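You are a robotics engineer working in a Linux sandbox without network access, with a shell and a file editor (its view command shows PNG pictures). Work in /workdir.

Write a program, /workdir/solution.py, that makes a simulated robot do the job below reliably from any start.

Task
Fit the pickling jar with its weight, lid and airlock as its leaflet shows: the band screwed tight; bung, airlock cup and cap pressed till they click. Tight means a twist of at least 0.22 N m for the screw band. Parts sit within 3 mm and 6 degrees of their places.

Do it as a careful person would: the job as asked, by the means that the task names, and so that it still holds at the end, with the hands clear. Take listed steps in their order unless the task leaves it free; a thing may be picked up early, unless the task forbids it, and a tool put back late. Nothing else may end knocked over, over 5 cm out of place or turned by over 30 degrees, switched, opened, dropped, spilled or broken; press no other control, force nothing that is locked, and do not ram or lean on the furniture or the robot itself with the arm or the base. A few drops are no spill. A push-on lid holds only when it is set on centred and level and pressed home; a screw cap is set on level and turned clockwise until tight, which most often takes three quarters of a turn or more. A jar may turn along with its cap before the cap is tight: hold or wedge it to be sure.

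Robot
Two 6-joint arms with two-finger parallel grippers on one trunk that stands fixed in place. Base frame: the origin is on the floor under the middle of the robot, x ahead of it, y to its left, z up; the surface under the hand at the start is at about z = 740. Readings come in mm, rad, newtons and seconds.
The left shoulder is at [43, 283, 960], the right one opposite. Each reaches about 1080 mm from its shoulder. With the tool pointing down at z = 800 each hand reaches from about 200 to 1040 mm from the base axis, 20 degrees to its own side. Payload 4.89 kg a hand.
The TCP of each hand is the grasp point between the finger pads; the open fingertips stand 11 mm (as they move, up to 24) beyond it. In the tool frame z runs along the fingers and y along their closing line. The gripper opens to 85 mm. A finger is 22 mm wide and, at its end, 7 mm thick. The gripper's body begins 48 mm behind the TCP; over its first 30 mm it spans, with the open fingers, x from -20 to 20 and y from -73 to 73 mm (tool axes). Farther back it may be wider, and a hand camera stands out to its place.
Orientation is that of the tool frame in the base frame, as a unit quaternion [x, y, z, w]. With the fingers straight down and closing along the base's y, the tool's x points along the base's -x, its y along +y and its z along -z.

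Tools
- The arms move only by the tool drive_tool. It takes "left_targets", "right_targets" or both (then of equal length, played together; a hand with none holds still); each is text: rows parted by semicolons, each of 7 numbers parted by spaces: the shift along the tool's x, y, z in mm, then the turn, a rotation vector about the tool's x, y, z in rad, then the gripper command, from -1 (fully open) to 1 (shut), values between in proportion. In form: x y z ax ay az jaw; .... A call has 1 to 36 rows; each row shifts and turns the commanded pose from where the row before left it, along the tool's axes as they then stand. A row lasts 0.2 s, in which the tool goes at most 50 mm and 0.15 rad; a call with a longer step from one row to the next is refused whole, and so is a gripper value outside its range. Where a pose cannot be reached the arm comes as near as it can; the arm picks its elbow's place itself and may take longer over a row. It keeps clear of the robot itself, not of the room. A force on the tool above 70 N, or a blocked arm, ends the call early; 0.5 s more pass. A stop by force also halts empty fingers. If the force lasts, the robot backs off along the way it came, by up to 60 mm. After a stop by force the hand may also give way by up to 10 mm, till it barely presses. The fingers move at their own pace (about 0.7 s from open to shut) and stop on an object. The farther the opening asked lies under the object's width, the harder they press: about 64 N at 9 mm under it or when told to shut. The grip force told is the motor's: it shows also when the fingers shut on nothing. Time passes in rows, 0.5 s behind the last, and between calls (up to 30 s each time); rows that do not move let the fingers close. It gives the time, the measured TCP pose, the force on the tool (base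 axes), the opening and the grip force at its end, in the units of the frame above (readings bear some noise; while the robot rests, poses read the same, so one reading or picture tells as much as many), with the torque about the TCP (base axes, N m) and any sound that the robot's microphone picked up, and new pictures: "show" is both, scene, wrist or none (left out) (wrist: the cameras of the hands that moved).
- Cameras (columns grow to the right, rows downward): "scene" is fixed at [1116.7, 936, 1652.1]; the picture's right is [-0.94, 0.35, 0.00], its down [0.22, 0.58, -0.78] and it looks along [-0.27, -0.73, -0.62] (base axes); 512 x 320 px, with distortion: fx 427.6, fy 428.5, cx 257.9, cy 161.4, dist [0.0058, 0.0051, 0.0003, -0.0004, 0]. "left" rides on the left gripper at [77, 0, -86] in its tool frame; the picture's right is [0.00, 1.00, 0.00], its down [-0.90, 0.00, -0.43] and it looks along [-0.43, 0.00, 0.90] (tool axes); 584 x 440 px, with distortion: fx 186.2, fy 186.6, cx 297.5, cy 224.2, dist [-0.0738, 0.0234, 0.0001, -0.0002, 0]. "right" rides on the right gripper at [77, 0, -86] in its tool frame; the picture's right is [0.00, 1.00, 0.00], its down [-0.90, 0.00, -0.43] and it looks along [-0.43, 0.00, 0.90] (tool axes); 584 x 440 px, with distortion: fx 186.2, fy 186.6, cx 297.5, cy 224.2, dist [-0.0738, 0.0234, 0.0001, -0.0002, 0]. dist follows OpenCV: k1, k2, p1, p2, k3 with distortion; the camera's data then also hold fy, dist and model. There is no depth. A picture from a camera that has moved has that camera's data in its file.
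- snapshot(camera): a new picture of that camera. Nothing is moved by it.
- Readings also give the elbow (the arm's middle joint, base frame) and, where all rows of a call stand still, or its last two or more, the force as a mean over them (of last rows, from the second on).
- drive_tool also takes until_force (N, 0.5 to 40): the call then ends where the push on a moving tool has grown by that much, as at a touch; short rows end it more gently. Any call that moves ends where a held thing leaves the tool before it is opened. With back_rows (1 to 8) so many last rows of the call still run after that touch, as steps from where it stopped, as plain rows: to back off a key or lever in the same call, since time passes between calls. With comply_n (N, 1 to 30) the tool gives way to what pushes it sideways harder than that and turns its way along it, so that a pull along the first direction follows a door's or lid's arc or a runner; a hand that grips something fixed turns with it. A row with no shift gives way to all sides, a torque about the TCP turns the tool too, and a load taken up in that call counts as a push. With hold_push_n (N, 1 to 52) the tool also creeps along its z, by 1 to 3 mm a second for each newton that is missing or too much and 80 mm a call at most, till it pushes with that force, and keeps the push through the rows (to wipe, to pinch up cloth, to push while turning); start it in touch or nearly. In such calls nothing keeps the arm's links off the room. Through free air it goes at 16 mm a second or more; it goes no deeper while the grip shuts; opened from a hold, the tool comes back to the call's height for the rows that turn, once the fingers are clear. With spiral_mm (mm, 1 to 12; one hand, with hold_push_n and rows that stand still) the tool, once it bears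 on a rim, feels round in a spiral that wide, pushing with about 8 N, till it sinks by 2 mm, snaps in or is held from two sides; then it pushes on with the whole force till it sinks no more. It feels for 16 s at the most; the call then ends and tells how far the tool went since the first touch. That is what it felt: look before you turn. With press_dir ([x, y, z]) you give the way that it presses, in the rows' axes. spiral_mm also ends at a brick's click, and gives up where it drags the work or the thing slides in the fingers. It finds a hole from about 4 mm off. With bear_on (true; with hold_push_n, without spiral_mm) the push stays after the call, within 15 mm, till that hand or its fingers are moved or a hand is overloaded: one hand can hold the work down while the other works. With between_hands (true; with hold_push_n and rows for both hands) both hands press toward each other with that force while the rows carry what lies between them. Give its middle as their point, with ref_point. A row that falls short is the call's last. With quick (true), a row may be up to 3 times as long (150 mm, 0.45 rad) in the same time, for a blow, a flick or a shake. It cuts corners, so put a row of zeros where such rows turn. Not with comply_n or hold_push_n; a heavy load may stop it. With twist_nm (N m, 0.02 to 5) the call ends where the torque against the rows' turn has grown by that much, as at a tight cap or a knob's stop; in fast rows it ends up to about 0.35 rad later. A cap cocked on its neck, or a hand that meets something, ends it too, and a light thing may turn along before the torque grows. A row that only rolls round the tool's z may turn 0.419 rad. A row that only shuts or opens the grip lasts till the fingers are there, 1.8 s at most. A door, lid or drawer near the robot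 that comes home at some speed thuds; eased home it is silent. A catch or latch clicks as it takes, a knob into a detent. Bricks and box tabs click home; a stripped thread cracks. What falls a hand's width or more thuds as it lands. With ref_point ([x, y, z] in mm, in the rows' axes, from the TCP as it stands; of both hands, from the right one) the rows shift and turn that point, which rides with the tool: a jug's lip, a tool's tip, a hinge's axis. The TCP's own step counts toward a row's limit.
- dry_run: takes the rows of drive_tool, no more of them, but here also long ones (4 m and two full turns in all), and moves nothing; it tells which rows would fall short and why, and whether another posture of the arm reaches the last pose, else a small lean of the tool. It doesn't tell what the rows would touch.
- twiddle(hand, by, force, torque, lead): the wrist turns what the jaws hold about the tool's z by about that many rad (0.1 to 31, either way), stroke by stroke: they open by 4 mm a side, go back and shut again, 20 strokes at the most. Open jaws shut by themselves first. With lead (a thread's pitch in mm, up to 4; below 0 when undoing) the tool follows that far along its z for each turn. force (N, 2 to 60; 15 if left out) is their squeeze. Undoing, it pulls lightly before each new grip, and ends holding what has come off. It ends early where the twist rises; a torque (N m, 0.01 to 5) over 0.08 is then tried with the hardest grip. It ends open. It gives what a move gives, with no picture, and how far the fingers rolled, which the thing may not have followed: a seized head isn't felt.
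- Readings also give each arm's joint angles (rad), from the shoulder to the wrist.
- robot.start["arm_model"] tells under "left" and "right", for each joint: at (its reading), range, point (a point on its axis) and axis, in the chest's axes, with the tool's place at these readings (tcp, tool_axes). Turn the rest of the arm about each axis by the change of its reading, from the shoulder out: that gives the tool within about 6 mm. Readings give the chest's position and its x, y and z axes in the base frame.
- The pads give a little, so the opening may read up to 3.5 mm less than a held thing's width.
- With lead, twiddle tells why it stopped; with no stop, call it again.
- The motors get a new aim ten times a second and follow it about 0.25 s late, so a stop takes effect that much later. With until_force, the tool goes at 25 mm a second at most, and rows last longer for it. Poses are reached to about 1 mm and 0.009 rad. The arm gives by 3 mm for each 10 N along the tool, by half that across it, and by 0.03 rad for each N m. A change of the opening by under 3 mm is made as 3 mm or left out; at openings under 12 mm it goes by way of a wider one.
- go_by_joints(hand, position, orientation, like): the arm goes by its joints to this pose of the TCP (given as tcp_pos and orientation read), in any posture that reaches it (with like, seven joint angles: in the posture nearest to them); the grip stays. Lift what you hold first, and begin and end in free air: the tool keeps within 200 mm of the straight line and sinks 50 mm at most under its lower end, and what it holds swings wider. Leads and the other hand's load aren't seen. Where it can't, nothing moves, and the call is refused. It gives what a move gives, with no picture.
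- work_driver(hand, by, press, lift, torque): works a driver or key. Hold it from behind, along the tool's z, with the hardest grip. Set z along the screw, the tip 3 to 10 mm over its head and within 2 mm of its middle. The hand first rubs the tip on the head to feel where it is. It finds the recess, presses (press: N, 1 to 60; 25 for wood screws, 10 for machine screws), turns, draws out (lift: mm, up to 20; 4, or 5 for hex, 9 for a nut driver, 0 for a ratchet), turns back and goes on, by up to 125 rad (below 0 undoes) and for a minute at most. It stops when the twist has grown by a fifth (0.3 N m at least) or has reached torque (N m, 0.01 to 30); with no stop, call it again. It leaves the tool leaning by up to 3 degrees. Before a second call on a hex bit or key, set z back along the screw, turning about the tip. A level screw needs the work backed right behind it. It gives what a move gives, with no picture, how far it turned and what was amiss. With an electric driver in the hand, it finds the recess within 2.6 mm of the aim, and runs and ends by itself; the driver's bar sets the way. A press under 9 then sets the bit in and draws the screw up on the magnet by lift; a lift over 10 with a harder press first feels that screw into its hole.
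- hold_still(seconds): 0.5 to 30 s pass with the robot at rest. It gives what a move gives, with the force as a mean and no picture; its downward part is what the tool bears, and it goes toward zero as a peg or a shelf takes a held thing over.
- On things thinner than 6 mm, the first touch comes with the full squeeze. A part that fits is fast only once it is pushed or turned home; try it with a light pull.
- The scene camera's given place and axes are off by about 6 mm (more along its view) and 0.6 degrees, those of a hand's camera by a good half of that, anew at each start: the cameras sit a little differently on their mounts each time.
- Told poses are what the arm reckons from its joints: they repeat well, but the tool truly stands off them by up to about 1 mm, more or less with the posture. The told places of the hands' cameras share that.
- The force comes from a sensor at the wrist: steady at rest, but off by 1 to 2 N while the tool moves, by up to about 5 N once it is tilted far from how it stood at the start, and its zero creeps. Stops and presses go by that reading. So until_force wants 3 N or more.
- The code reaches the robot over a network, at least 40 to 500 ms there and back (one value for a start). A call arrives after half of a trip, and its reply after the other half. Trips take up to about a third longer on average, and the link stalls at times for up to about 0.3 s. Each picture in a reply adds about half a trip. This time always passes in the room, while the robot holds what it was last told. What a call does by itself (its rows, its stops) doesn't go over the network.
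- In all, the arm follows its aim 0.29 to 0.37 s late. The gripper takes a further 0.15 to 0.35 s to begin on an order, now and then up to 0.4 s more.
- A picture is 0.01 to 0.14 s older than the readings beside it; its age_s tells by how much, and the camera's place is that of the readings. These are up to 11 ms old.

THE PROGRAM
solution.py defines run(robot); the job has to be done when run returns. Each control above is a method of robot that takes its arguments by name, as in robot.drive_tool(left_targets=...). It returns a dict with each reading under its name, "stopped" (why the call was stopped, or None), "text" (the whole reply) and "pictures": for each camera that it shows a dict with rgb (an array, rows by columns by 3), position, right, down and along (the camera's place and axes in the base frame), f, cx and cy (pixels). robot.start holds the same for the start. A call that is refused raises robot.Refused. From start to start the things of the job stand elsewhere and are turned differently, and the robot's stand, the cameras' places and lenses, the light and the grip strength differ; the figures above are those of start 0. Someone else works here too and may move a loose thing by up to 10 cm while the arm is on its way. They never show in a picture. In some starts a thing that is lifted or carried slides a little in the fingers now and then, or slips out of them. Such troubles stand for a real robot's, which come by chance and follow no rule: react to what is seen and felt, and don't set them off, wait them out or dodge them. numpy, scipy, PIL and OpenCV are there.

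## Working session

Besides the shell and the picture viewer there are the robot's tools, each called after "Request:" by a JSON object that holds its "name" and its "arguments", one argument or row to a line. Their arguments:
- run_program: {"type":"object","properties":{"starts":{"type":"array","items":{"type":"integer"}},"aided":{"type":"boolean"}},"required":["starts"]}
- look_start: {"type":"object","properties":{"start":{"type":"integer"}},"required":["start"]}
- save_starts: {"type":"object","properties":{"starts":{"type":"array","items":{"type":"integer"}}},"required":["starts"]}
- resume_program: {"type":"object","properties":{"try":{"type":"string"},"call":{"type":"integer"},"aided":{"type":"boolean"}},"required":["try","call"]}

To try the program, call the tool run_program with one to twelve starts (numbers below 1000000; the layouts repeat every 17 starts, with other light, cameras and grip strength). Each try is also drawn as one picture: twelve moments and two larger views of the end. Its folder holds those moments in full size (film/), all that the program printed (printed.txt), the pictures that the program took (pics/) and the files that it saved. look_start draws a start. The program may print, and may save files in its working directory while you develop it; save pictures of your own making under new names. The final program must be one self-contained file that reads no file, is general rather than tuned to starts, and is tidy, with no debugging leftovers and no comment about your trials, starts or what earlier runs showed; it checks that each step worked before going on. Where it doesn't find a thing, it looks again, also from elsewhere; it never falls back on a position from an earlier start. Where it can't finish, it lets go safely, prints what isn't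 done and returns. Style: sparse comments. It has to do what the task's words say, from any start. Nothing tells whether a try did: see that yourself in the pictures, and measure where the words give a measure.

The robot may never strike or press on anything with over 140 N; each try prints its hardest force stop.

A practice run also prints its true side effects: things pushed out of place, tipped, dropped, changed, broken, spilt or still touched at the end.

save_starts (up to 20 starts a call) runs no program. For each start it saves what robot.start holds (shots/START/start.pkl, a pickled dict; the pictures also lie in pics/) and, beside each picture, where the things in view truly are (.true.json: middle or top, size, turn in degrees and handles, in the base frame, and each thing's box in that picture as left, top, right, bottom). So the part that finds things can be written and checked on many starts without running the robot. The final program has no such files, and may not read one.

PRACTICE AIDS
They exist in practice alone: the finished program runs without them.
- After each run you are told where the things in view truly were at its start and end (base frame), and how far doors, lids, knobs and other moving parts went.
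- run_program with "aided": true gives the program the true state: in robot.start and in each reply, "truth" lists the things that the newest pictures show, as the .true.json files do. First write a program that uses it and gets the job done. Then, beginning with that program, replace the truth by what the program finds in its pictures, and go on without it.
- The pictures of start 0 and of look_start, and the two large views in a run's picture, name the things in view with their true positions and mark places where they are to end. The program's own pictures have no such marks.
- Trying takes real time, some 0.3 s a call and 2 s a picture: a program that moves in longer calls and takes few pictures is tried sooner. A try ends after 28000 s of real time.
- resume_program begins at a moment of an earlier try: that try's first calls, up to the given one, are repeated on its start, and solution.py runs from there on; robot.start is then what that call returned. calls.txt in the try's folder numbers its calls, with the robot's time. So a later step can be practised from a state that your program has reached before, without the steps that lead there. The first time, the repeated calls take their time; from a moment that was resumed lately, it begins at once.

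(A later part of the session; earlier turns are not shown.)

View /workdir/v/m1.png

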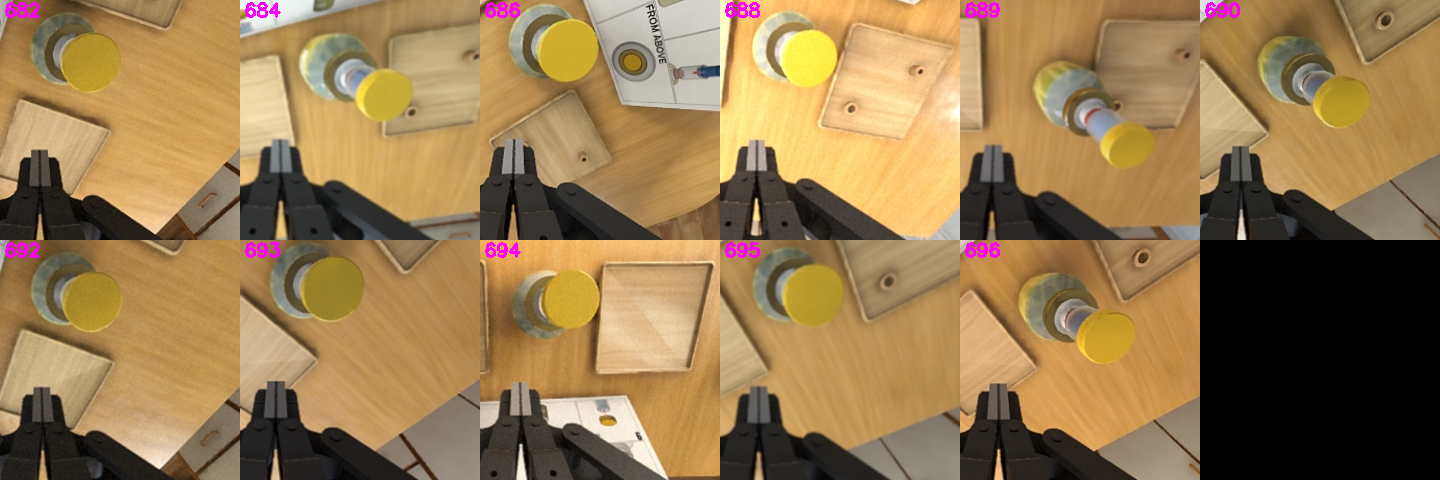

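```bash
cd /workdir; cmp solution.py dev/v3_solution.py && echo same; wc -l solution.py; ls; ls runs 2>/dev/null | tail -5; cat src/g_job.py
```

```text
same
1582 solution.py
dev
pics
runs
shots
solution.py
src
start0
v
029_start692
029_start693
029_start694
029_start695
029_start696
class Job:
    """The steps of the leaflet."""

    TIGHT, PITCH = 0.36, 4
    BACK = frame(-130 * UP)
    STANDING = (0, -10, 10, -20, 20, -30, 30, -40)
    LYING = (-45, -60, -75, -90, 90, 75, 60, 45)
    NUDGES = [0.65 * k ** 0.5 * np.array([np.cos(2.4 * k), np.sin(2.4 * k)]) for k in range(18)]
    STATIONS = [(800, 260, 960, yaw, 0) for yaw in (2.2, 1.1, 0, -1.1, -2.2)]
    STATIONS += [(780, 120, 970, 0, -0.2), (900, 160, 950, 0, 0.35), (780, 410, 950, 0, 0)]

    def __init__(self, robot):
        self.robot, self.reading, self.heard = robot, robot.start, ""
        self.table = Table()
        self.jar, *self.parts = self.table.parts
        self.follower, self.weight, self.lid, self.band, self.bung, self.cup, self.bell, self.cap = self.parts
        self.base = dict(zip(self.parts, [self.jar] * 3 + [self.lid] * 2 + [self.bung] + [self.cup] * 2))
        self.hands = left, right = Hand(self, "left"), Hand(self, "right")
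        left.other, right.other = right, left
        self.surveys, self.reached, self.shunned = 0, np.eye(4), []

    def locate_leaflet(self):
        """The leaflet is the one tall thing in the arms' way; it is looked for from above."""
        views = {hand: [] for hand in self.hands}
        for y in (330, 250):
            for hand in self.hands:
                hand.move(shifted(hand.pose, UP * max(1080 - hand.pose[2, 3], 0)))
                for x, z, lean in ((720, 1090, -0.15), (860, 1080, 0.15)):
                    hand.move(frame((x, hand.sign * y, z), tool_axes(0, lean)))
                    views[hand].append(hand.look())
            self.table.find_leaflet(sum(views.values(), [View(self.robot.start["pictures"]["scene"])]))
            if self.table.leaflet is not None:
                return views
        raise Trouble("the leaflet is not in sight")

    def survey(self):
        """Looks over the whole table, each time from other places; the first time it also calibrates the cameras."""
        first = self.table.leaflet is None
        views = self.locate_leaflet() if first else {hand: [] for hand in self.hands}
        top = max(part.seat + part.height for part in self.parts[:len(self.table.stack)])
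        shift = np.array([(0, 0, 0), (-45, 50, 0), (20, -45, 0)][self.surveys % 3]) + max(top - 920, 0) * UP
        self.surveys += 1
        for hand in self.hands:
            hand.other.park()
            hand.set_opening(FULL_OPENING)
            for *place, yaw, lean in self.STATIONS:
                pose = frame((place + shift) * [1, hand.sign, 1], tool_axes(hand.sign * yaw, lean))
                if hand.can_stand(pose):
                    hand.travel(pose)
                    views[hand].append(hand.look())
            if first:
                hand.mount = find_mount(views[hand])
                views[hand] = [View(view.picture, hand.mount, view.tool, view.bodies) for view in views[hand]]
        if first:
            self.table.find_leaflet(sum(views.values(), []))
        self.table.take_stock(sum(views.values(), []))
        if first:
            for hand in self.hands:
                hand.trim_camera(self.table.height_error(views[hand]))

    def inspect(self, hand, part, axes):
        """Measures a part from two sides, if possible with the tool's axes as given; returns the views."""
        hand.other.park()
        views = []
        for side in (-1, 1):
            rays = [(side * u, v, 1) for u, v in ((0.3, -0.35), (0.6, -0.1), (0, -0.5), (0.75, 0.15), (0.6, -0.6))]
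            spots = [carry(CAMERA, distance * unit(ray)) for distance in (135, 160, 190, 240) for ray in rays]
            turns = [axes] + [tool_axes(yaw, lean) for lean in (0, -0.4, 0.4) for yaw in (0, 1.6, -1.6, 2.7, -2.7)]
            poses = np.array([frame(part.top - turn @ spot, turn) for turn in turns for spot in spots])
            clear = hand.can_stand(poses) & (hand.lowest(poses) > part.top[2] + 5)
            eyes = (poses @ CAMERA)[:, :3, 3]
            for view in views:
                clear &= unit(eyes - part.top) @ unit(view.pose[:3, 3] - part.top) < np.cos(0.35)
            shows_end = part.deep and part.lifted and side * unit(eyes - part.middle) @ part.pose[:3, 2] > 0.55
            if clear.any():
                hand.travel(poses[np.argmax(clear * (1 + 2 * self.table.past_jar(part.middle, eyes) + shows_end))])
                views.append(hand.look())
        seen = self.table.measure(part, views) if views else None
        if seen is None:
            raise Lost(f"the {part.name} is not where it was")
        if len(views) > 1 and not part.clear:
            hand.trim_camera(0.5 * carry(seen - part.pose, UP * part.centre)[2])
        return views

    def hand_near(self, part):
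        return min(self.hands, key=lambda hand: norm(hand.arm.base - part.top))

    def look_at(self, part):
        self.inspect(self.hand_near(part), part, DOWN)

    def offset(self, part):
        """How far the part is from the jar's axis."""
        return norm((part.middle - self.jar.top)[:2])

    def is_on(self, part):
        """Whether the part has found its way onto the jar, fastened or not."""
        level = part.tilt < (0.35 if part is self.bung else 0.12)
        return level and self.offset(part) < 6 and part.pose[2, 3] < part.entered + 2.5

    def options(self, hand, part, at, hold, opening):
        """Tool poses all round a part that rests at a pose, and what each costs."""
        poses = at @ np.array([turned(k * np.pi / 18) for k in range(36)]) @ inv(hold)
        rise = max(part.entry + 22 - at[2, 3], 30) if at[2, 3] > TABLE + 80 else 45
        path = np.array([shifted(poses, share * rise * UP) for share in (0, 0.4, 1)])
        centres, radii = hand.balls(path, opening)
        room = (self.table.distance(centres, part) - radii).min(-1)
        floor = min(carry(at, part.skin())[:, 2].min(), TRAY_FLOOR)
        height = (centres[0, ..., 2] - np.where(radii > 10, radii + 24, radii)).min(-1) - floor
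        (q, *_), reachable = hand.arm.joints(path)
        lean = np.arccos(np.clip(-poses[:, 2, 2], -1, 1))
        cost = 2 * np.maximum(10 - room.min(0), 0) + 0.5 * np.maximum(25 - room[-1], 0)
        cost += 10 * lean * (1 + lean) + 6 * np.maximum(-poses[:, 2, 0], 0) + 25 * abs(poses[:, 2, 1]) + hand.strain(q)
        cost += sum(12 * (norm((poses - failed) * [1, 1, 1, 0.02], axis=(1, 2)) < 0.9) for failed in self.shunned)
        return poses, np.where(reachable.all(0) & (room.min(0) > 0) & (height > 1), cost, np.inf)

    def choose(self, part, at, grip, leans, hands, then=None):
        """The best cost, hand and tool pose for a part at that pose; the hold must also suit the pose then."""
        best = np.inf, None, None
        for hand in hands:
            for hold in map(grip.hold, leans):
                poses, cost = self.options(hand, part, at, hold, grip.opening)
                if then is not None and cost.min() < best[0]:
                    cost = cost + self.options(hand, part, then, hold, grip.width + 5)[1].min()
                if cost.min() < best[0]:
                    best = cost.min(), hand, poses[cost.argmin()]
        return best

    def reach_for(self, part, grip, leans, opening, then=None):
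        """Brings the best hand over the part; returns it and its pose at the part."""
        _, hand, pose = self.choose(part, part.pose, grip, leans, self.hands, then)
        if hand:
            self.reached = pose
            hand.set_opening(opening)
            views = self.inspect(hand, part, pose[:3, :3])
            if self.is_on(part):
                part.pose = frame(part.middle - UP * part.height / 2)
            elif part.top[2] < TABLE + 80:
                self.table.find_sockets(part, views)
            _, hand, pose = self.choose(part, part.pose, grip, leans, [hand], then)
        if not hand:
            raise Cramped(f"no hand can get at the {part.name}")
        self.reached = pose
        hand.travel(shifted(pose, 30 * UP if pose[2, 3] > TABLE + 80 else 45 * UP))
        return hand, pose

    def grasp(self, part, grip, leans, then=None):
        """Closes a hand on the part and returns that hand."""
        hand, pose = self.reach_for(part, grip, leans, grip.opening, then)
        above = carry(part.pose, part.skin())[:, 2].max() - carry(part.pose, UP * grip.height)[2] + grip.inset + 4
        for gap, pace in ((above, 10), (0, 2.5)):
            if hand.follow([shifted(pose, gap * UP)], pace, until_force=4):
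                tips = [(0, s * (hand.opening / 2 + 4), fingertip(hand.opening) - 2) for s in (-1, 1)]
                self.table.bumps.extend(carry(pose, tips))
                raise Trouble(f"the fingers met something at the {part.name}")
            if gap and not self.table.confirm(part, hand.look()):
                raise Trouble(f"the {part.name} has been moved")
        hand.settle(pose)
        hand.tare()
        if not hand.close_on(grip):
            raise Trouble(f"the fingers missed the {part.name}")
        hand.hold = inv(hand.pose) @ part.pose
        hand.hold[1, 3] = 0
        return hand

    def pick(self, part, grip, leans, then=None):
        """Lifts the part in a hold that suits its next pose; returns the hand."""
        hand = self.grasp(part, grip, leans, then)
        part.pose, hand.sight = hand.pose @ hand.hold, hand.look()
        if not self.table.confirm(part, hand.sight):
            raise Trouble(f"the {part.name} sits badly in the fingers")
        hand.load, part.lifted = part, True
        hand.move(shifted(hand.pose, 45 * UP), pace=15)
        return hand

    def check_hold(self, hand):
        """Notes and returns how far the load has slid along the fingers."""
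        part, view = hand.load, hand.look(at_load=True)
        slide, score = match_held(part, hand.hold, hand.sight, view)
        if part.clear and score < 0.42:
            return 0  # it hardly shows against some backgrounds, so touch has to tell
        if score < 0.33:
            raise Trouble(f"the {part.name} has shifted in the fingers")
        if slide:
            hand.hold, hand.sight = shifted(hand.hold, slide * UP), view
        return slide

    def release(self, hand, part):
        """Opens only a little at first, so that the fingers guide the part as it settles."""
        hand.load, part.pose = None, hand.pose @ hand.hold
        for play in (2.2, hand.grip.slack):
            hand.set_opening(hand.grip.width + play)
        hand.move(shifted(hand.pose, UP * (part.height - hand.grip.height + 28)), pace=12)

    def set_down(self, hand, *goals):
        """Lowers the load until it rests, at the handiest of those poses."""
        poses, costs = zip(*[self.options(hand, hand.load, goal, hand.hold, hand.grip.opening) for goal in goals])
        pose = np.concatenate(poses)[np.argmin(costs)]
        hand.travel(shifted(pose, 45 * UP))
        hand.move(shifted(pose, 14 * UP), pace=10)
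        hand.shift(-24 * UP, 1.5, until_force=3.5)
        self.release(hand, hand.load)

    def leans(self, pose):
        return self.STANDING if pose[2, 2] > 0.8 else self.LYING

    def meeting(self, giver, hold):
        """Poses over the table at which one hand offers its load and the other takes it in that hold."""
        taker = giver.other
        mine, theirs = gripper_balls(giver.grip.opening), gripper_balls(taker.opening)
        links = [giver.hold @ turned(k * np.pi / 36) @ inv(hold) for k in range(72)]
        radii = mine[:, 3:] + theirs[:, 3]
        gaps = np.array([(cdist(mine[:, :3], carry(link, theirs[:, :3])) - radii).min() for link in links])
        links = np.array(links)[gaps == ndimage.maximum_filter(gaps, 45, mode="wrap")]
        turns = [tool_axes(-giver.sign * (1.57 + yaw), 1.1 + lean) @ rotation(roll * UP)
                 for yaw, lean, roll in lattice((3, 3, 8), (0.3, 0.15, 0.37))]
        offers = np.array([frame((x, 0, z), turn) for turn in turns for x in (680, 780) for z in (1050, 1150)])
        pairs = np.stack([np.repeat(offers, len(links), 0), (offers[:, None] @ links).reshape(-1, 4, 4)], 1)
        cost = 0
        for hand, poses in zip((giver, taker), pairs.swapaxes(0, 1)):
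            (q, q_back), reachable = hand.arm.joints(np.array([poses, poses @ self.BACK]))
            facing = hand.sign * poses[:, 1, 2] < -0.3
            cost = cost + np.where(reachable.all(0) & facing, hand.strain(q) + 10 * abs(q - q_back).max(1), np.inf)
        for offer, take in pairs[np.argsort(cost)[:np.isfinite(cost).sum()]]:
            if all(hand.room(np.array([pose, pose @ self.BACK]), alone=True).min() > 20
                   for hand, pose in ((giver, offer), (taker, take))):
                return offer, take
        raise Trouble("the hands cannot meet")

    def pass_over(self, giver, grip, lean=-30):
        """Passes the load to the other hand, which is returned."""
        part, taker = giver.load, giver.other
        taker.set_opening(grip.width + 20)
        offer, take = self.meeting(giver, grip.hold(lean))
        giver.travel(offer)
        taker.travel(take @ self.BACK)
        take = shifted(take, self.check_hold(giver) * offer[:3, 2])
        taker.move(take @ frame(-25 * UP), pace=20)
        taken = not taker.follow([take], 2.5, until_force=5) and taker.close_on(grip)
        if taken:
            taker.load, taker.hold, giver.load = part, inv(taker.pose) @ giver.pose @ giver.hold, None
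        idle = giver if taken else taker
        idle.set_opening((giver.grip if taken else grip).width + 14)
        idle.move(idle.pose @ self.BACK, pace=20)
        idle.park()
        if not taken:
            raise Trouble(f"the {taker.side} hand missed the {part.name}")
        return taker

    def stand_up(self, part):
        """Takes a part by its foot, passes it to the other hand and sets it down upright."""
        hand = self.pass_over(self.pick(part, part.foot_grip, (180, 160, -160, 115, -115, 90, -90)), part.grip)
        goals = [frame(spot) for spot in self.table.bare_spots(part, (760, hand.sign * 150, TABLE))]
        part.pose = goals[0]
        self.set_down(hand, *goals)

    def lay_clear(self, part, seat):
        """Moves a part that can't go straight to the jar to a bare spot, in a pose from which it can."""
        grip, leans, rests = part.grip, self.leans(part.pose), part.rests[:1]
        if part is self.cup:
            grip, leans, rests = part.foot_grip, (-90, 90, -135, 135), part.rests[1::3]

        def cost(goal):
            there = self.choose(part, part.pose, grip, leans, self.hands, goal)[0]
            if np.isinf(there):
                return there
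            return there + self.choose(part, goal, part.grip, self.leans(goal), self.hands, seat)[0]

        spots = self.table.bare_spots(part, (part.middle + self.jar.top) / 2)
        goal = min((shifted(rest, spot) for spot in spots for rest in rests), key=cost)
        if part is not self.cup and np.isinf(cost(goal)):
            self.stand_up(part)
        else:
            self.set_down(self.pick(part, grip, leans, goal), goal)

    def fetch(self, part, seat):
        """Picks the part up; if no hand can, it is looked at closely, and then laid elsewhere."""
        for count in range(4):
            if count == 1:
                self.look_at(part)
            elif count:
                self.lay_clear(part, seat)
            with suppress(Cramped):
                return self.pick(part, part.grip, self.leans(part.pose), seat)
        raise Trouble(f"no hand can take the {part.name} to the jar")

    def set_on(self, part):
        """Picks the part up and lowers it onto what is already fitted."""
        below = self.base[part]
        seat = frame((*below.top[:2], part.entered))
        hand = self.fetch(part, seat)
        poses, cost = self.options(hand, part, seat, hand.hold, part.grip.width + 5)
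        axes = poses[cost.argmin(), :3, :3]
        spin = axes @ hand.hold[:3, :3]
        self.inspect(hand, below, axes)

        def over(height, nudge=(0, 0)):
            return frame((*(below.top[:2] + nudge), height), spin) @ inv(hand.hold)

        rubs = part in (self.bung, self.cup, self.cap)
        hand.travel(over(part.entry + 22))
        for nudge in self.NUDGES:
            hand.move(over(part.entry + 12, nudge), pace=10)
            self.check_hold(hand)
            hand.settle(over(part.entry + 4, nudge), pace=10)
            hand.shift(UP * (part.seat - part.entry - 7), 1.5, until_force=8.5 if rubs else 3.5)
            if (hand.pose @ hand.hold)[2, 3] < part.entered:
                break
        else:
            hand.shift(UP * (part.entry + 22 - (hand.pose @ hand.hold)[2, 3]), 10)
            raise Trouble(f"the {part.name} does not go in")
        if part is self.bung:
            self.click_home(hand)  # standing loose, it tips easily
        self.release(hand, part)
        part.pose = frame((*below.top[:2], part.seat + 2))
        if part is not self.follower:
            self.inspect(hand, part, hand.pose[:3, :3])
            if not self.is_on(part):
                raise Trouble(f"the {part.name} sits askew")

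    def is_centred(self, hand, part):
        """A loose part should be well within its 3 mm, as later steps may jolt it; less is asked at each try."""
        self.table.measure(self.base[part], self.inspect(hand, part, hand.pose[:3, :3]))
        return self.offset(part) < min(1.8 + 0.3 * len(self.shunned), 3)

    def circle_stem(self):
        """Grips the follower's stem crosswise and circles it, so that the neck nudges the weight to the middle."""
        hand = self.grasp(self.jar, Grip(10, 130, 3.5, 7), (0,))
        hand.set_opening(17)
        pose = hand.pose @ turned(np.copysign(np.pi / 2, -hand.arm.inward * hand.joints[5]))
        pose[:2, 3] = self.jar.top[:2]
        hand.settle(pose)
        hand.set_opening(0)
        hand.move(*[shifted(pose, rotation(k * np.pi / 6 * UP) @ (2.8, 0, 1.5)) for k in range(14)], pace=1.6)
        hand.settle(shifted(pose, 1.5 * UP), 1.6)
        hand.shift(-3 * UP, 1, until_force=3.5)
        hand.set_opening(17)
        hand.move(shifted(hand.pose, 35 * UP), pace=12)
        return hand

    def drag_bell(self, hand):
        """Drags the bell to the middle under one fingertip, turning it meanwhile so that it slides and does not tip."""
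        here, there = self.bell.top, self.cup.top
        over, opening, steps = frame((*(here + there)[:2] / 2, there[2] + 8)), 44, 4
        under_finger = shifted(Grip(opening, 0, 0).hold(0), (0, opening / 2 + 3.5, 0))
        poses, cost = self.options(hand, self.bell, over, under_finger, opening)
        cost, turn = cost + np.roll(cost, -steps), steps * 2 * np.pi / len(poses)
        if np.isinf(cost.min()):
            return
        pose = self.reached = poses[cost.argmin()]
        hand.set_opening(opening)
        hand.travel(shifted(pose, 20 * UP))
        hand.settle(pose, 10)
        hand.tare()
        hand.shift(-17 * UP, 1.5, until_force=3.5)
        if hand.pose[2, 3] < pose[2, 3] - 10:  # past the cup's rim
            hand.bear(4)
            touch, way = shifted(hand.pose, -here), (there - here) * [1, 1, 0]
            hand.move(*[turned(share * turn, here + share * way) @ touch for share in np.linspace(0.1, 1, 10)])
        hand.shift(35 * UP, 12)

    def centre(self, part):
        if part is self.bell:
            hand = self.hand_near(part)
            if self.is_centred(hand, part):
                return
            self.drag_bell(hand)
        else:
            hand = self.circle_stem()
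        if not self.is_centred(hand, part):
            raise Trouble(f"the {part.name} is off the middle")

    def click_home(self, hand):
        """Presses down until something clicks, and eases off again."""
        for _ in range(24):
            if "snap" in self.heard or hand.force[2] > 53:
                break
            hand.shift([*np.clip(0.1 * hand.force[:2], -0.4, 0.4), -3], 1.5)
        hand.bear(0)

    def press_top(self, part):
        hand, pose = self.reach_for(part, Grip(0, part.height + 1, 0), (0, -10, 10, -20, 20), 0)
        hand.settle(shifted(pose, 7 * UP), 10)
        hand.tare()
        if not hand.shift(-17 * UP, 1.5, until_force=3.5):
            raise Trouble(f"the fingers missed the {part.name}")
        self.click_home(hand)
        hand.shift(25 * UP, 12)
        self.check_fast(hand, part, "snap" in self.heard)

    def press_held(self, part):
        hand = self.grasp(part, part.grip, (0, -10, 10, -20, 20))
        self.click_home(hand)
        self.release(hand, part)
        self.check_fast(hand, part, "snap" in self.heard)

    def regrip(self, hand, turn):
        """Lets go of the band, turns the wrist and takes hold again at the proper height."""
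        hand.bear(0)
        hand.set_opening(self.band.grip.width + 10)
        hand.shift(UP * (self.band.seat + 2 - (hand.pose @ hand.hold)[2, 3]), 10)
        hand.send([(0, 0, 0, 0, 0, turn / 16)] * (16 if turn else 0))
        hand.tare()
        hand.set_opening(self.band.grip.width - 10)

    def tighten(self, hand):
        """Bears down, so that the jar stays put, and turns in small steps; returns the greatest twist."""
        twist = 0
        for push in (17, 17, 17, 23, 29, 35):
            hand.bear(push)
            hand.send([(0, 0, 0, 0, 0, 0.04), np.zeros(6), np.zeros(6)])
            twist = max(twist, hand.torque[2])
            if twist > self.TIGHT or (push > 17 and twist < 0.13):
                break
        hand.bear(0)
        return twist

    def screw(self, band):
        hand = self.grasp(band, band.grip, (0,))
        twist = 0
        for _ in range(6):
            at = hand.arm.inward * hand.joints[5]
            if at > 2:
                self.regrip(hand, -2.75 - at)
                at = -2.75
            hand.bear(7)
            if hand.send([(0, 0, 0.09 * self.PITCH / (2 * np.pi), 0, 0, 0.09)] * int((2.55 - at) / 0.09), twist_nm=0.1):
                self.regrip(hand, 0)
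                twist = self.tighten(hand)
                if twist > 0.13:
                    break
        hand.bear(0)
        self.release(hand, band)
        self.check_fast(hand, band, twist > 0.28)

    def check_fast(self, hand, part, felt):
        """The click or the twist must have been felt, and the part must be seen level at its height."""
        part.pose = frame((*part.middle[:2], part.seat + 1))
        self.inspect(hand, part, hand.pose[:3, :3])
        if not felt or part.pose[2, 3] > part.seat + 5 or part.tilt > 0.105:
            raise Trouble(f"the {part.name} is not fast")

    def let_go(self):
        """Puts back what is held, opens the fingers and lifts the hands."""
        for hand in self.hands:
            if hand.load:
                self.set_down(hand, hand.load.pose)
            elif hand.pose[2, 3] < 1000:
                if hand.read("grip_force") > 3:
                    hand.set_opening(hand.read("grip_width") + 8)
                hand.shift(45 * UP, 12)

    def search(self, part):
        """Looks on the jar if the part may have ended there, and else over the whole table."""
        if self.jar.pose is not None and (part.pose is None or self.offset(part) < 40):
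            part.pose = frame((*self.jar.top[:2], part.seat + 6))
            with suppress(Lost):
                return self.look_at(part)
        part.pose = None
        self.survey()

    def attempt(self, part):
        if part.pose is None or self.jar.pose is None:
            raise Lost(f"the {part.name if part.pose is None else 'jar'} is not in sight")
        if not self.is_on(part):
            self.set_on(part)
        if part in (self.weight, self.bell) or (part is self.follower and self.offset(part) > 1.2):
            self.centre(part)
        elif part is self.band:
            self.screw(part)
        elif part in (self.bung, self.cap):
            self.press_top(part)
        elif part is self.cup:
            self.press_held(part)

    def fit(self, part):
        self.heard, self.shunned, self.table.bumps, lost = "", [], [], False
        for count in range(1, 10):
            try:
                if count > 1:
                    self.let_go()
                if lost:
                    self.search(part)
                self.attempt(part)
                self.table.stack.append(part)
                return self.table.place(part, part.pose)
            except Trouble as trouble:
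                print(f"Trying again: {trouble}.")
                self.shunned.append(self.reached)
                lost = isinstance(trouble, Lost) or count % 3 == 0
        raise Trouble(f"the {part.name} could not be fitted")


def run(robot):
    job = Job(robot)
    try:
        job.survey()
        for part in job.parts:
            job.fit(part)
        print("The jar is fitted.")
    except Exception as trouble:
        missing = ", ".join(part.name for part in job.parts if part not in job.table.stack)
        print(f"Stopped: {trouble}. Not fitted: {missing}.")
        with suppress(Trouble, robot.Refused):
            job.let_go()
    if job.table.leaflet is not None:
        for hand in job.hands:
            with suppress(Trouble, robot.Refused):
                hand.park()
```

```bash
cd /workdir; cat dev/aid2.py; cat dev/build.sh; ls runs/029_start690; sed -n 205,262p runs/029_start690/calls.txt; cat runs/029_start690/printed.txt; cat dev/t_off5.py
```

```text
import pickle,sys,contextlib,time
NAMES={'jar':'pickling jar','follower':'pickle follower','weight':'stone weight','lid':'pickling lid','band':'screw band','bung':'rubber bung','cup':'airlock cup','bell':'airlock bell','cap':'airlock cap'}
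class Capped(BaseException): pass
class Spy:
    CALLS,SECS=1250,2300
    def __init__(s,robot):
        s.r=robot; s.start=robot.start; s.Refused=robot.Refused; s.n=0; s.truth={}; s.log=[]; s.job=None; s.t=0; s.up(robot.start)
        s.keep(robot.start['pictures']['scene'],None,'scene',robot.start)
    def up(s,r):
        for t in r.get('truth') or []: s.truth[t['name']]=t
    def chain(s):
        f=sys._getframe(2); c=[]; part=None
        while f and f.f_code.co_name not in('run','real_run'):
            n=f.f_code.co_name
            if n not in('send','follow','attempt','fit','look','w'): c.append(n)
            if part is None and hasattr(f.f_locals.get('part'),'name') and n!='send': part=f.f_locals['part'].name
            f=f.f_back
        return c,part
    def count(s):
        s.n+=1
        if s.n>s.CALLS or s.t>s.SECS: raise Capped()
    def drive_tool(s,**k):
        s.count(); r=s.r.drive_tool(**k); s.t=r['time_s']; side='left' if 'left_targets' in k else 'right'; c,p=s.chain(); A=np.array
        print('  c%d %.1f %s %s'%(s.n,s.t,side[0],'<'.join(c[:3])),A(r[side+'_tcp_pos']),'F',A(r[side+'_wrist_force']),'T%.2f'%r[side+'_torque'][2],'w%.1f/%.0f'%(r[side+'_grip_width'],r[side+'_grip_force']),'q%.2f'%r[side+'_joint angles'][6],(r['stopped'] or '')[:40],r.get('heard') or '')
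        return r
    def keep(s,p,side,tag,r):
        e=dict(tag=tag,side=side,pic={k:v for k,v in p.items() if k!='rgb'},png=cv2.imencode('.png',p['rgb'])[1],truth=r.get('truth'),all=dict(s.truth),t=s.t,call=s.n)
        if side:
            h=s.job.hands[side=='right']; e.update(pose=h.pose,width=float(h.read('grip_width')),load=h.load and h.load.name,hold=None if h.hold is None else h.hold.copy(),mount=h.mount,poses={q.name:q.pose for q in s.job.table.parts+s.job.table.sockets})
        s.log.append(e)
    def snapshot(s,camera):
        s.count(); r=s.r.snapshot(camera=camera); s.up(r); c,p=s.chain()
        tag={'locate_leaflet':'high','grasp':'approach','pick':'held','check_hold':'over'}.get(c[0],c[0])+(' '+p if p and c[0]!='survey' else '')
        s.keep(r['pictures'][camera],camera,tag,r); t=s.truth.get(NAMES.get(p))
        print('P%d c%d %.1f %s %s'%(len(s.log)-1,s.n,s.t,camera[0],tag),(t['centre'],t['tilt'],t['foot_top_z']) if t and c[0]!='survey' else '',r.get('heard') or '')
        return r
def err(spy,part,pose):
    t=spy.truth.get(NAMES.get(part.name)); m=carry(pose,UP*part.height/2); tilt=np.degrees(angle_between(pose[:3,2],UP))
    return '%s tilt %.0f'%(m.round(1),tilt)+(' ERR %s %.0f'%((m-t['centre']).round(1),tilt-t['tilt']) if t else '')
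real_run=run
def run(robot):
    np.set_printoptions(suppress=True,precision=1,linewidth=200)
    spy=Spy(robot); G=globals(); keep={}
    def wrap(o,n,after):
        f=keep[o if o is not G else None,n]=G[n] if o is G else getattr(o,n)
        def w(*a,**k):
            r=f(*a,**k); after(r,*a); return r
        G.__setitem__(n,w) if o is G else setattr(o,n,w)
    caller=lambda: sys._getframe(3).f_code.co_name
    wrap(Job,'__init__',lambda r,job,_: setattr(spy,'job',job))
    for n in('match_level','match_resting'): wrap(G,n,lambda r,part,*a: caller()!='find' and print('   M',caller(),part.name,'%.2f'%r[0],err(spy,part,r[1])))
    wrap(G,'match_held',lambda r,part,hold,a,v: print('   held %.2f %.2f'%r,err(spy,part,v.tool@shifted(hold,r[0]*UP))))
    wrap(Job,'inspect',lambda r,job,hand,part,axes: print('   insp',len(r),part.name,err(spy,part,part.pose),'mz %.1f'%(CAMERA[2,:3]@hand.mount[:3,3])))
    wrap(G,'find_mount',lambda r,v: print('   mount',r[:3,3],rotation_vector(r[:3,:3])*1000))
    wrap(Table,'take_stock',lambda r,t,v: [print('   stock',p.name,None if p.pose is None else err(spy,p,p.pose)) for p in t.parts])
    wrap(Job,'fit',lambda r,job,part: print('FITTED',part.name,spy.t))
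    end='END'
    with open('log.txt','w') as f, contextlib.redirect_stdout(f):
        try: real_run(spy)
        except Capped: end='CAPPED'
        except Exception:
            import traceback; end=traceback.format_exc()
        print(end)
    for (o,n),f in keep.items(): G.__setitem__(n,f) if o is None else setattr(o,n,f)
    pickle.dump(spy.log,open('log.pkl','wb'))
    print(' | '.join(l.strip()[14:] if l.startswith('Try') else l.strip() for l in open('log.txt') if l.startswith(('Trying','Stopped','The jar')))[:500],end[-300:],spy.n)
#!/bin/bash
# usage: build.sh [extra dev files]
cd /workdir; python3 - "$@" <<'P'
import glob,sys
open('solution.py','w').write('\n\n\n'.join(open(f).read().strip('\n') for f in sorted(glob.glob('src/*.py'))+sys.argv[1:])+'\n')
P
python3 -c "import ast;ast.parse(open('solution.py').read())"
calls.txt
film
film.png
pics
printed.txt
solution.py
205 291.2 s drive_tool
206 292.8 s drive_tool
207 292.8 s snapshot
208 294.2 s drive_tool
209 294.3 s snapshot
210 296.0 s drive_tool
211 297.3 s drive_tool
212 297.4 s snapshot
213 299.7 s drive_tool
214 300.6 s drive_tool
215 301.5 s drive_tool
216 302.4 s drive_tool
217 304.0 s drive_tool
218 305.1 s drive_tool
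219 314.2 s drive_tool
220 315.4 s drive_tool
221 316.3 s drive_tool
222 317.6 s drive_tool
223 318.6 s drive_tool
224 322.5 s drive_tool
225 324.0 s drive_tool
226 325.2 s drive_tool
227 335.1 s drive_tool
228 340.2 s drive_tool
229 341.4 s drive_tool
230 342.3 s drive_tool
231 343.6 s drive_tool
232 344.6 s drive_tool
233 348.5 s drive_tool
234 350.0 s drive_tool
235 351.1 s drive_tool
236 352.1 s drive_tool
237 356.2 s drive_tool
238 357.5 s drive_tool
239 358.4 s drive_tool
240 359.9 s drive_tool
241 361.3 s drive_tool
242 362.6 s drive_tool
243 363.9 s drive_tool
244 365.3 s drive_tool
245 366.4 s drive_tool
246 367.7 s drive_tool
247 369.3 s drive_tool
248 370.2 s drive_tool
249 371.1 s drive_tool
250 372.7 s drive_tool
251 374.1 s drive_tool
252 375.4 s drive_tool
253 376.7 s drive_tool
254 376.8 s snapshot
255 378.2 s drive_tool
256 378.3 s snapshot
257 380.4 s drive_tool
258 385.2 s drive_tool
259 388.7 s drive_tool
260 388.8 s snapshot
261 391.0 s drive_tool
262 391.1 s snapshot
The jar is fitted.
exec(open('/workdir/dev/dv.py').read())
for run in sys.argv[1:]:
    L=load(run); last=None; print(run)
    for i,e in enumerate(L):
        T={x['name']:x for x in e['truth'] or []}
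        if NAMES['weight'] in T and NAMES['jar'] in T and 845<T[NAMES['weight']]['centre'][2]<853 and NAMES['follower'] in T:
            g=lambda n: (T[NAMES[n]]['centre'][:2],T[NAMES[n]]['yaw'])
            s=str([g(n) for n in('jar','follower','weight')])
            if s!=last: print('  P%d c%d'%(i,e['call']),e['tag'],s)
            last=s
```

```bash
cd /workdir; ls src; sed -n 1,400p src/f_*.py
```

```text
a_geom.py
b_parts.py
c_kin.py
d_view.py
e_fit.py
e_table.py
f_hand.py
g_job.py
class Hand:
    """One arm with its gripper and camera."""

    MARGIN = 18

    def __init__(self, job, side):
        self.job, self.side = job, side
        self.sign = 1 if side == "left" else -1
        self.arm = Arm(side, job.reading["arm_model"][side], job.reading["chest position"])
        self.opening = FULL_OPENING
        self.load = self.grip = self.hold = self.sight = self.other = None
        self.mount = np.eye(4)
        self.tare()

    def read(self, name):
        return np.array(self.job.reading[f"{self.side}_{name}"], float)

    @property
    def pose(self):
        return frame(self.read("tcp_pos"), Rotation.from_quat(self.read("orientation")).as_matrix())

    @property
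    def joints(self):
        return np.delete(self.read("joint angles"), 2)

    @property
    def force(self):
        return self.read("wrist_force") - self.zero[0]

    @property
    def torque(self):
        return self.read("torque") - self.zero[1]

    def tare(self):
        self.zero = self.read("wrist_force"), self.read("torque")

    def trim_camera(self, error):
        """Corrects the camera's place along the fingers, after it has shown a resting part that much too high."""
        self.mount = shifted(self.mount, error * CAMERA[2, :3])

    def look(self, at_load=False):
        picture = self.job.robot.snapshot(camera=self.side)["pictures"][self.side]
        load = [carry(self.hold, self.load.skin())] if self.load and not at_load else []
        return View(picture, self.mount, self.pose, gripper_hulls(self.read("grip_width")) + load)

    def send(self, rows, **options):
        """Plays the rows and tells whether they were stopped."""
        jaw = np.clip(1 - (self.opening + 0.5) / 43, -1, 1)
        for first in range(0, len(rows), 36):
            text = ";".join(" ".join(f"{v:.5f}" for v in (*row, jaw)) for row in rows[first:first + 36])
            reply = self.job.reading = self.job.robot.drive_tool(**{f"{self.side}_targets": text}, **options)
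            self.job.heard += str(reply.get("heard", ""))
            if self.load and "held thing" in (reply["stopped"] or ""):
                part, self.load = self.load, None
                part.pose = self.pose @ self.hold
                raise Lost(f"the {part.name} left the fingers")
            if reply["stopped"]:
                return True
        return False

    def follow(self, poses, pace=40, **options):
        """Goes through the poses in straight lines, at most pace mm a row."""
        rows, here = [], self.pose
        for pose in poses:
            shift, turn = pose[:3, 3] - here[:3, 3], rotation_vector(here[:3, :3].T @ pose[:3, :3])
            count = int(max(norm(shift) / pace, norm(turn) / 0.145)) + 1
            shift, turn = shift @ here[:3, :3] / count, turn / count
            rows += [(*(shift @ rotation(turn * i)), *turn) for i in range(count)]
            here = pose
        return self.send(rows, **options)

    def move(self, *poses, pace=40):
        stopped = self.follow(poses, pace)
        if stopped or norm(self.pose[:3, 3] - poses[-1][:3, 3]) > 12:
            raise Trouble(f"the {self.side} arm was held up")

    def shift(self, by, pace=40, **options):
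        return self.follow([shifted(self.pose, by)], pace, **options)

    def settle(self, pose, pace=40):
        """Goes to the pose and trims what is left of the error."""
        for _ in range(4):
            self.move(pose, pace=pace)
            if norm((self.pose - pose)[:2, 3]) < 0.4:
                break

    def bear(self, force):
        """Moves up or down until the hand presses with that force."""
        floor = self.pose[2, 3] - 4
        for _ in range(5):
            missing = force - self.force[2]
            if abs(missing) < 1.5 + force / 10 or (missing > 0 and self.pose[2, 3] < floor):
                break
            self.shift(-0.48 * missing * UP, 3)

    def set_opening(self, opening):
        self.opening = min(opening, FULL_OPENING)
        self.send([np.zeros(6)])

    def close_on(self, grip):
        """Shuts the fingers and tells whether they found the width that they should."""
        self.grip = grip
        self.set_opening(grip.width - 10)
        return self.opening + 1.2 < self.read("grip_width") < grip.width + 2.5

    def balls(self, poses, opening, points=()):
        """Centres and radii of balls that cover the arm, the gripper and points in the tool frame."""
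        balls = np.vstack([gripper_balls(opening), np.pad(np.reshape(points, (-1, 3)), ((0, 0), (0, 1)))])
        centres = np.einsum("...ij,nj->...ni", poses[..., :3, :3], balls[:, :3]) + poses[..., None, :3, 3]
        links, link_radii = self.arm.link_balls(self.arm.joints(poses)[0])
        return np.concatenate([centres, links], -2), np.concatenate([balls[:, 3], link_radii + 6])

    def room(self, poses, alone=False):
        """The clearance of arm and load at each pose; alone, the other arm does not count."""
        centres, radii = self.balls(poses, self.opening, carry(self.hold, self.load.skin()) if self.load else ())
        distance = self.job.table.distance(centres, self.load or self.other.load)
        distance = np.minimum(distance, centres[..., 2] - TABLE - 15)
        return ((distance if alone else np.minimum(distance, self.other.distance(centres))) - radii).min(-1)

    def lowest(self, poses):
        """The height of the lowest point of fingers and load at each pose."""
        centres, radii = self.balls(poses, self.opening, carry(self.hold, self.load.skin()) if self.load else ())
        return (centres[..., 2] - radii).min(-1)

    def can_stand(self, poses):
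        return self.arm.joints(poses)[1] & (self.room(poses) > 14)

    def strain(self, q):
        """A cost for joint angles far from the present ones or near the wrist's dead point."""
        return norm(q - self.joints, axis=-1) + 20 * np.maximum(abs(q[..., 4] - np.pi / 2) - 0.8, 0)

    def distance(self, points):
        """How far each point is from this arm, with a wide berth."""
        body = carry(self.pose, [(0, 0, z) for z in range(-270, 1, 45)] + [CAMERA[:3, 3]])
        centres = np.vstack([self.arm.link_balls(self.joints)[0], body])
        return cKDTree(centres).query(points, distance_upper_bound=200)[0] - 85

    def waypoints(self, pose):
        """Reachable joint angles at and over a pose."""
        inward = unit((self.arm.base - pose[:3, 3]) * [1, 1, 0])
        shifts = [np.zeros(3), -40 * pose[:3, 2], -90 * pose[:3, 2] + 40 * UP]
        shifts += [up * UP + back * inward for up in (35, 80, 140, 210, 290) for back in (0, up / 2)]
        q, reachable = self.arm.joints(np.array([shifted(pose, s) for s in shifts]))
        return [q[0]] + list(q[1:][reachable[1:]])

    def route(self, goal):
        """The shortest clear way to the goal over a few waypoints, as poses."""
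        first, last = self.waypoints(self.pose), self.waypoints(goal)
        high = self.arm.joints(np.array([frame((x, self.sign * 280, 1130), DOWN) for x in (600, 780)]))[0]
        nodes = np.array(first + last + list(high))
        places = self.arm.poses(nodes)[:, :3, 3]
        a, b = 0, len(first)
        ends = np.clip(self.room(np.array([self.pose, goal])), -3, 8) - 2

        def length(i, j):
            return max(norm(places[i] - places[j]), 260 * abs(nodes[i] - nodes[j]).max())

        def stretch(i, j, step):
            return self.arm.poses(np.linspace(nodes[i], nodes[j], int(length(i, j) / step) + 2))

        @cache
        def clear(i, j):
            poses = stretch(i, j, 12)
            wanted = [end + 0.15 * norm(poses[:, :3, 3] - places[k], axis=1) for end, k in zip(ends, (a, b))]
            return (self.room(poses) >= np.minimum(np.min(wanted, 0), self.MARGIN)).all()

        ways = [list(dict.fromkeys([a, i, *via, j, b])) for i in range(b) for j in range(b, b + len(last))
                for via in ([], [len(nodes) - 2], [len(nodes) - 1])]
        for way in sorted(ways, key=lambda way: sum(length(*pair) + 5 for pair in pairwise(way))):
            if all(clear(*pair) for pair in pairwise(way)):
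                return [pose for pair in pairwise(way) for pose in stretch(*pair, 33)][1:]
        raise Trouble(f"no clear way for the {self.side} arm")

    def travel(self, goal):
        self.move(*self.route(goal), pace=48)

    def park(self):
        rest = frame((520, self.sign * 520, 1090), DOWN)
        if norm(self.pose - rest) > 10:
            self.travel(rest)
```

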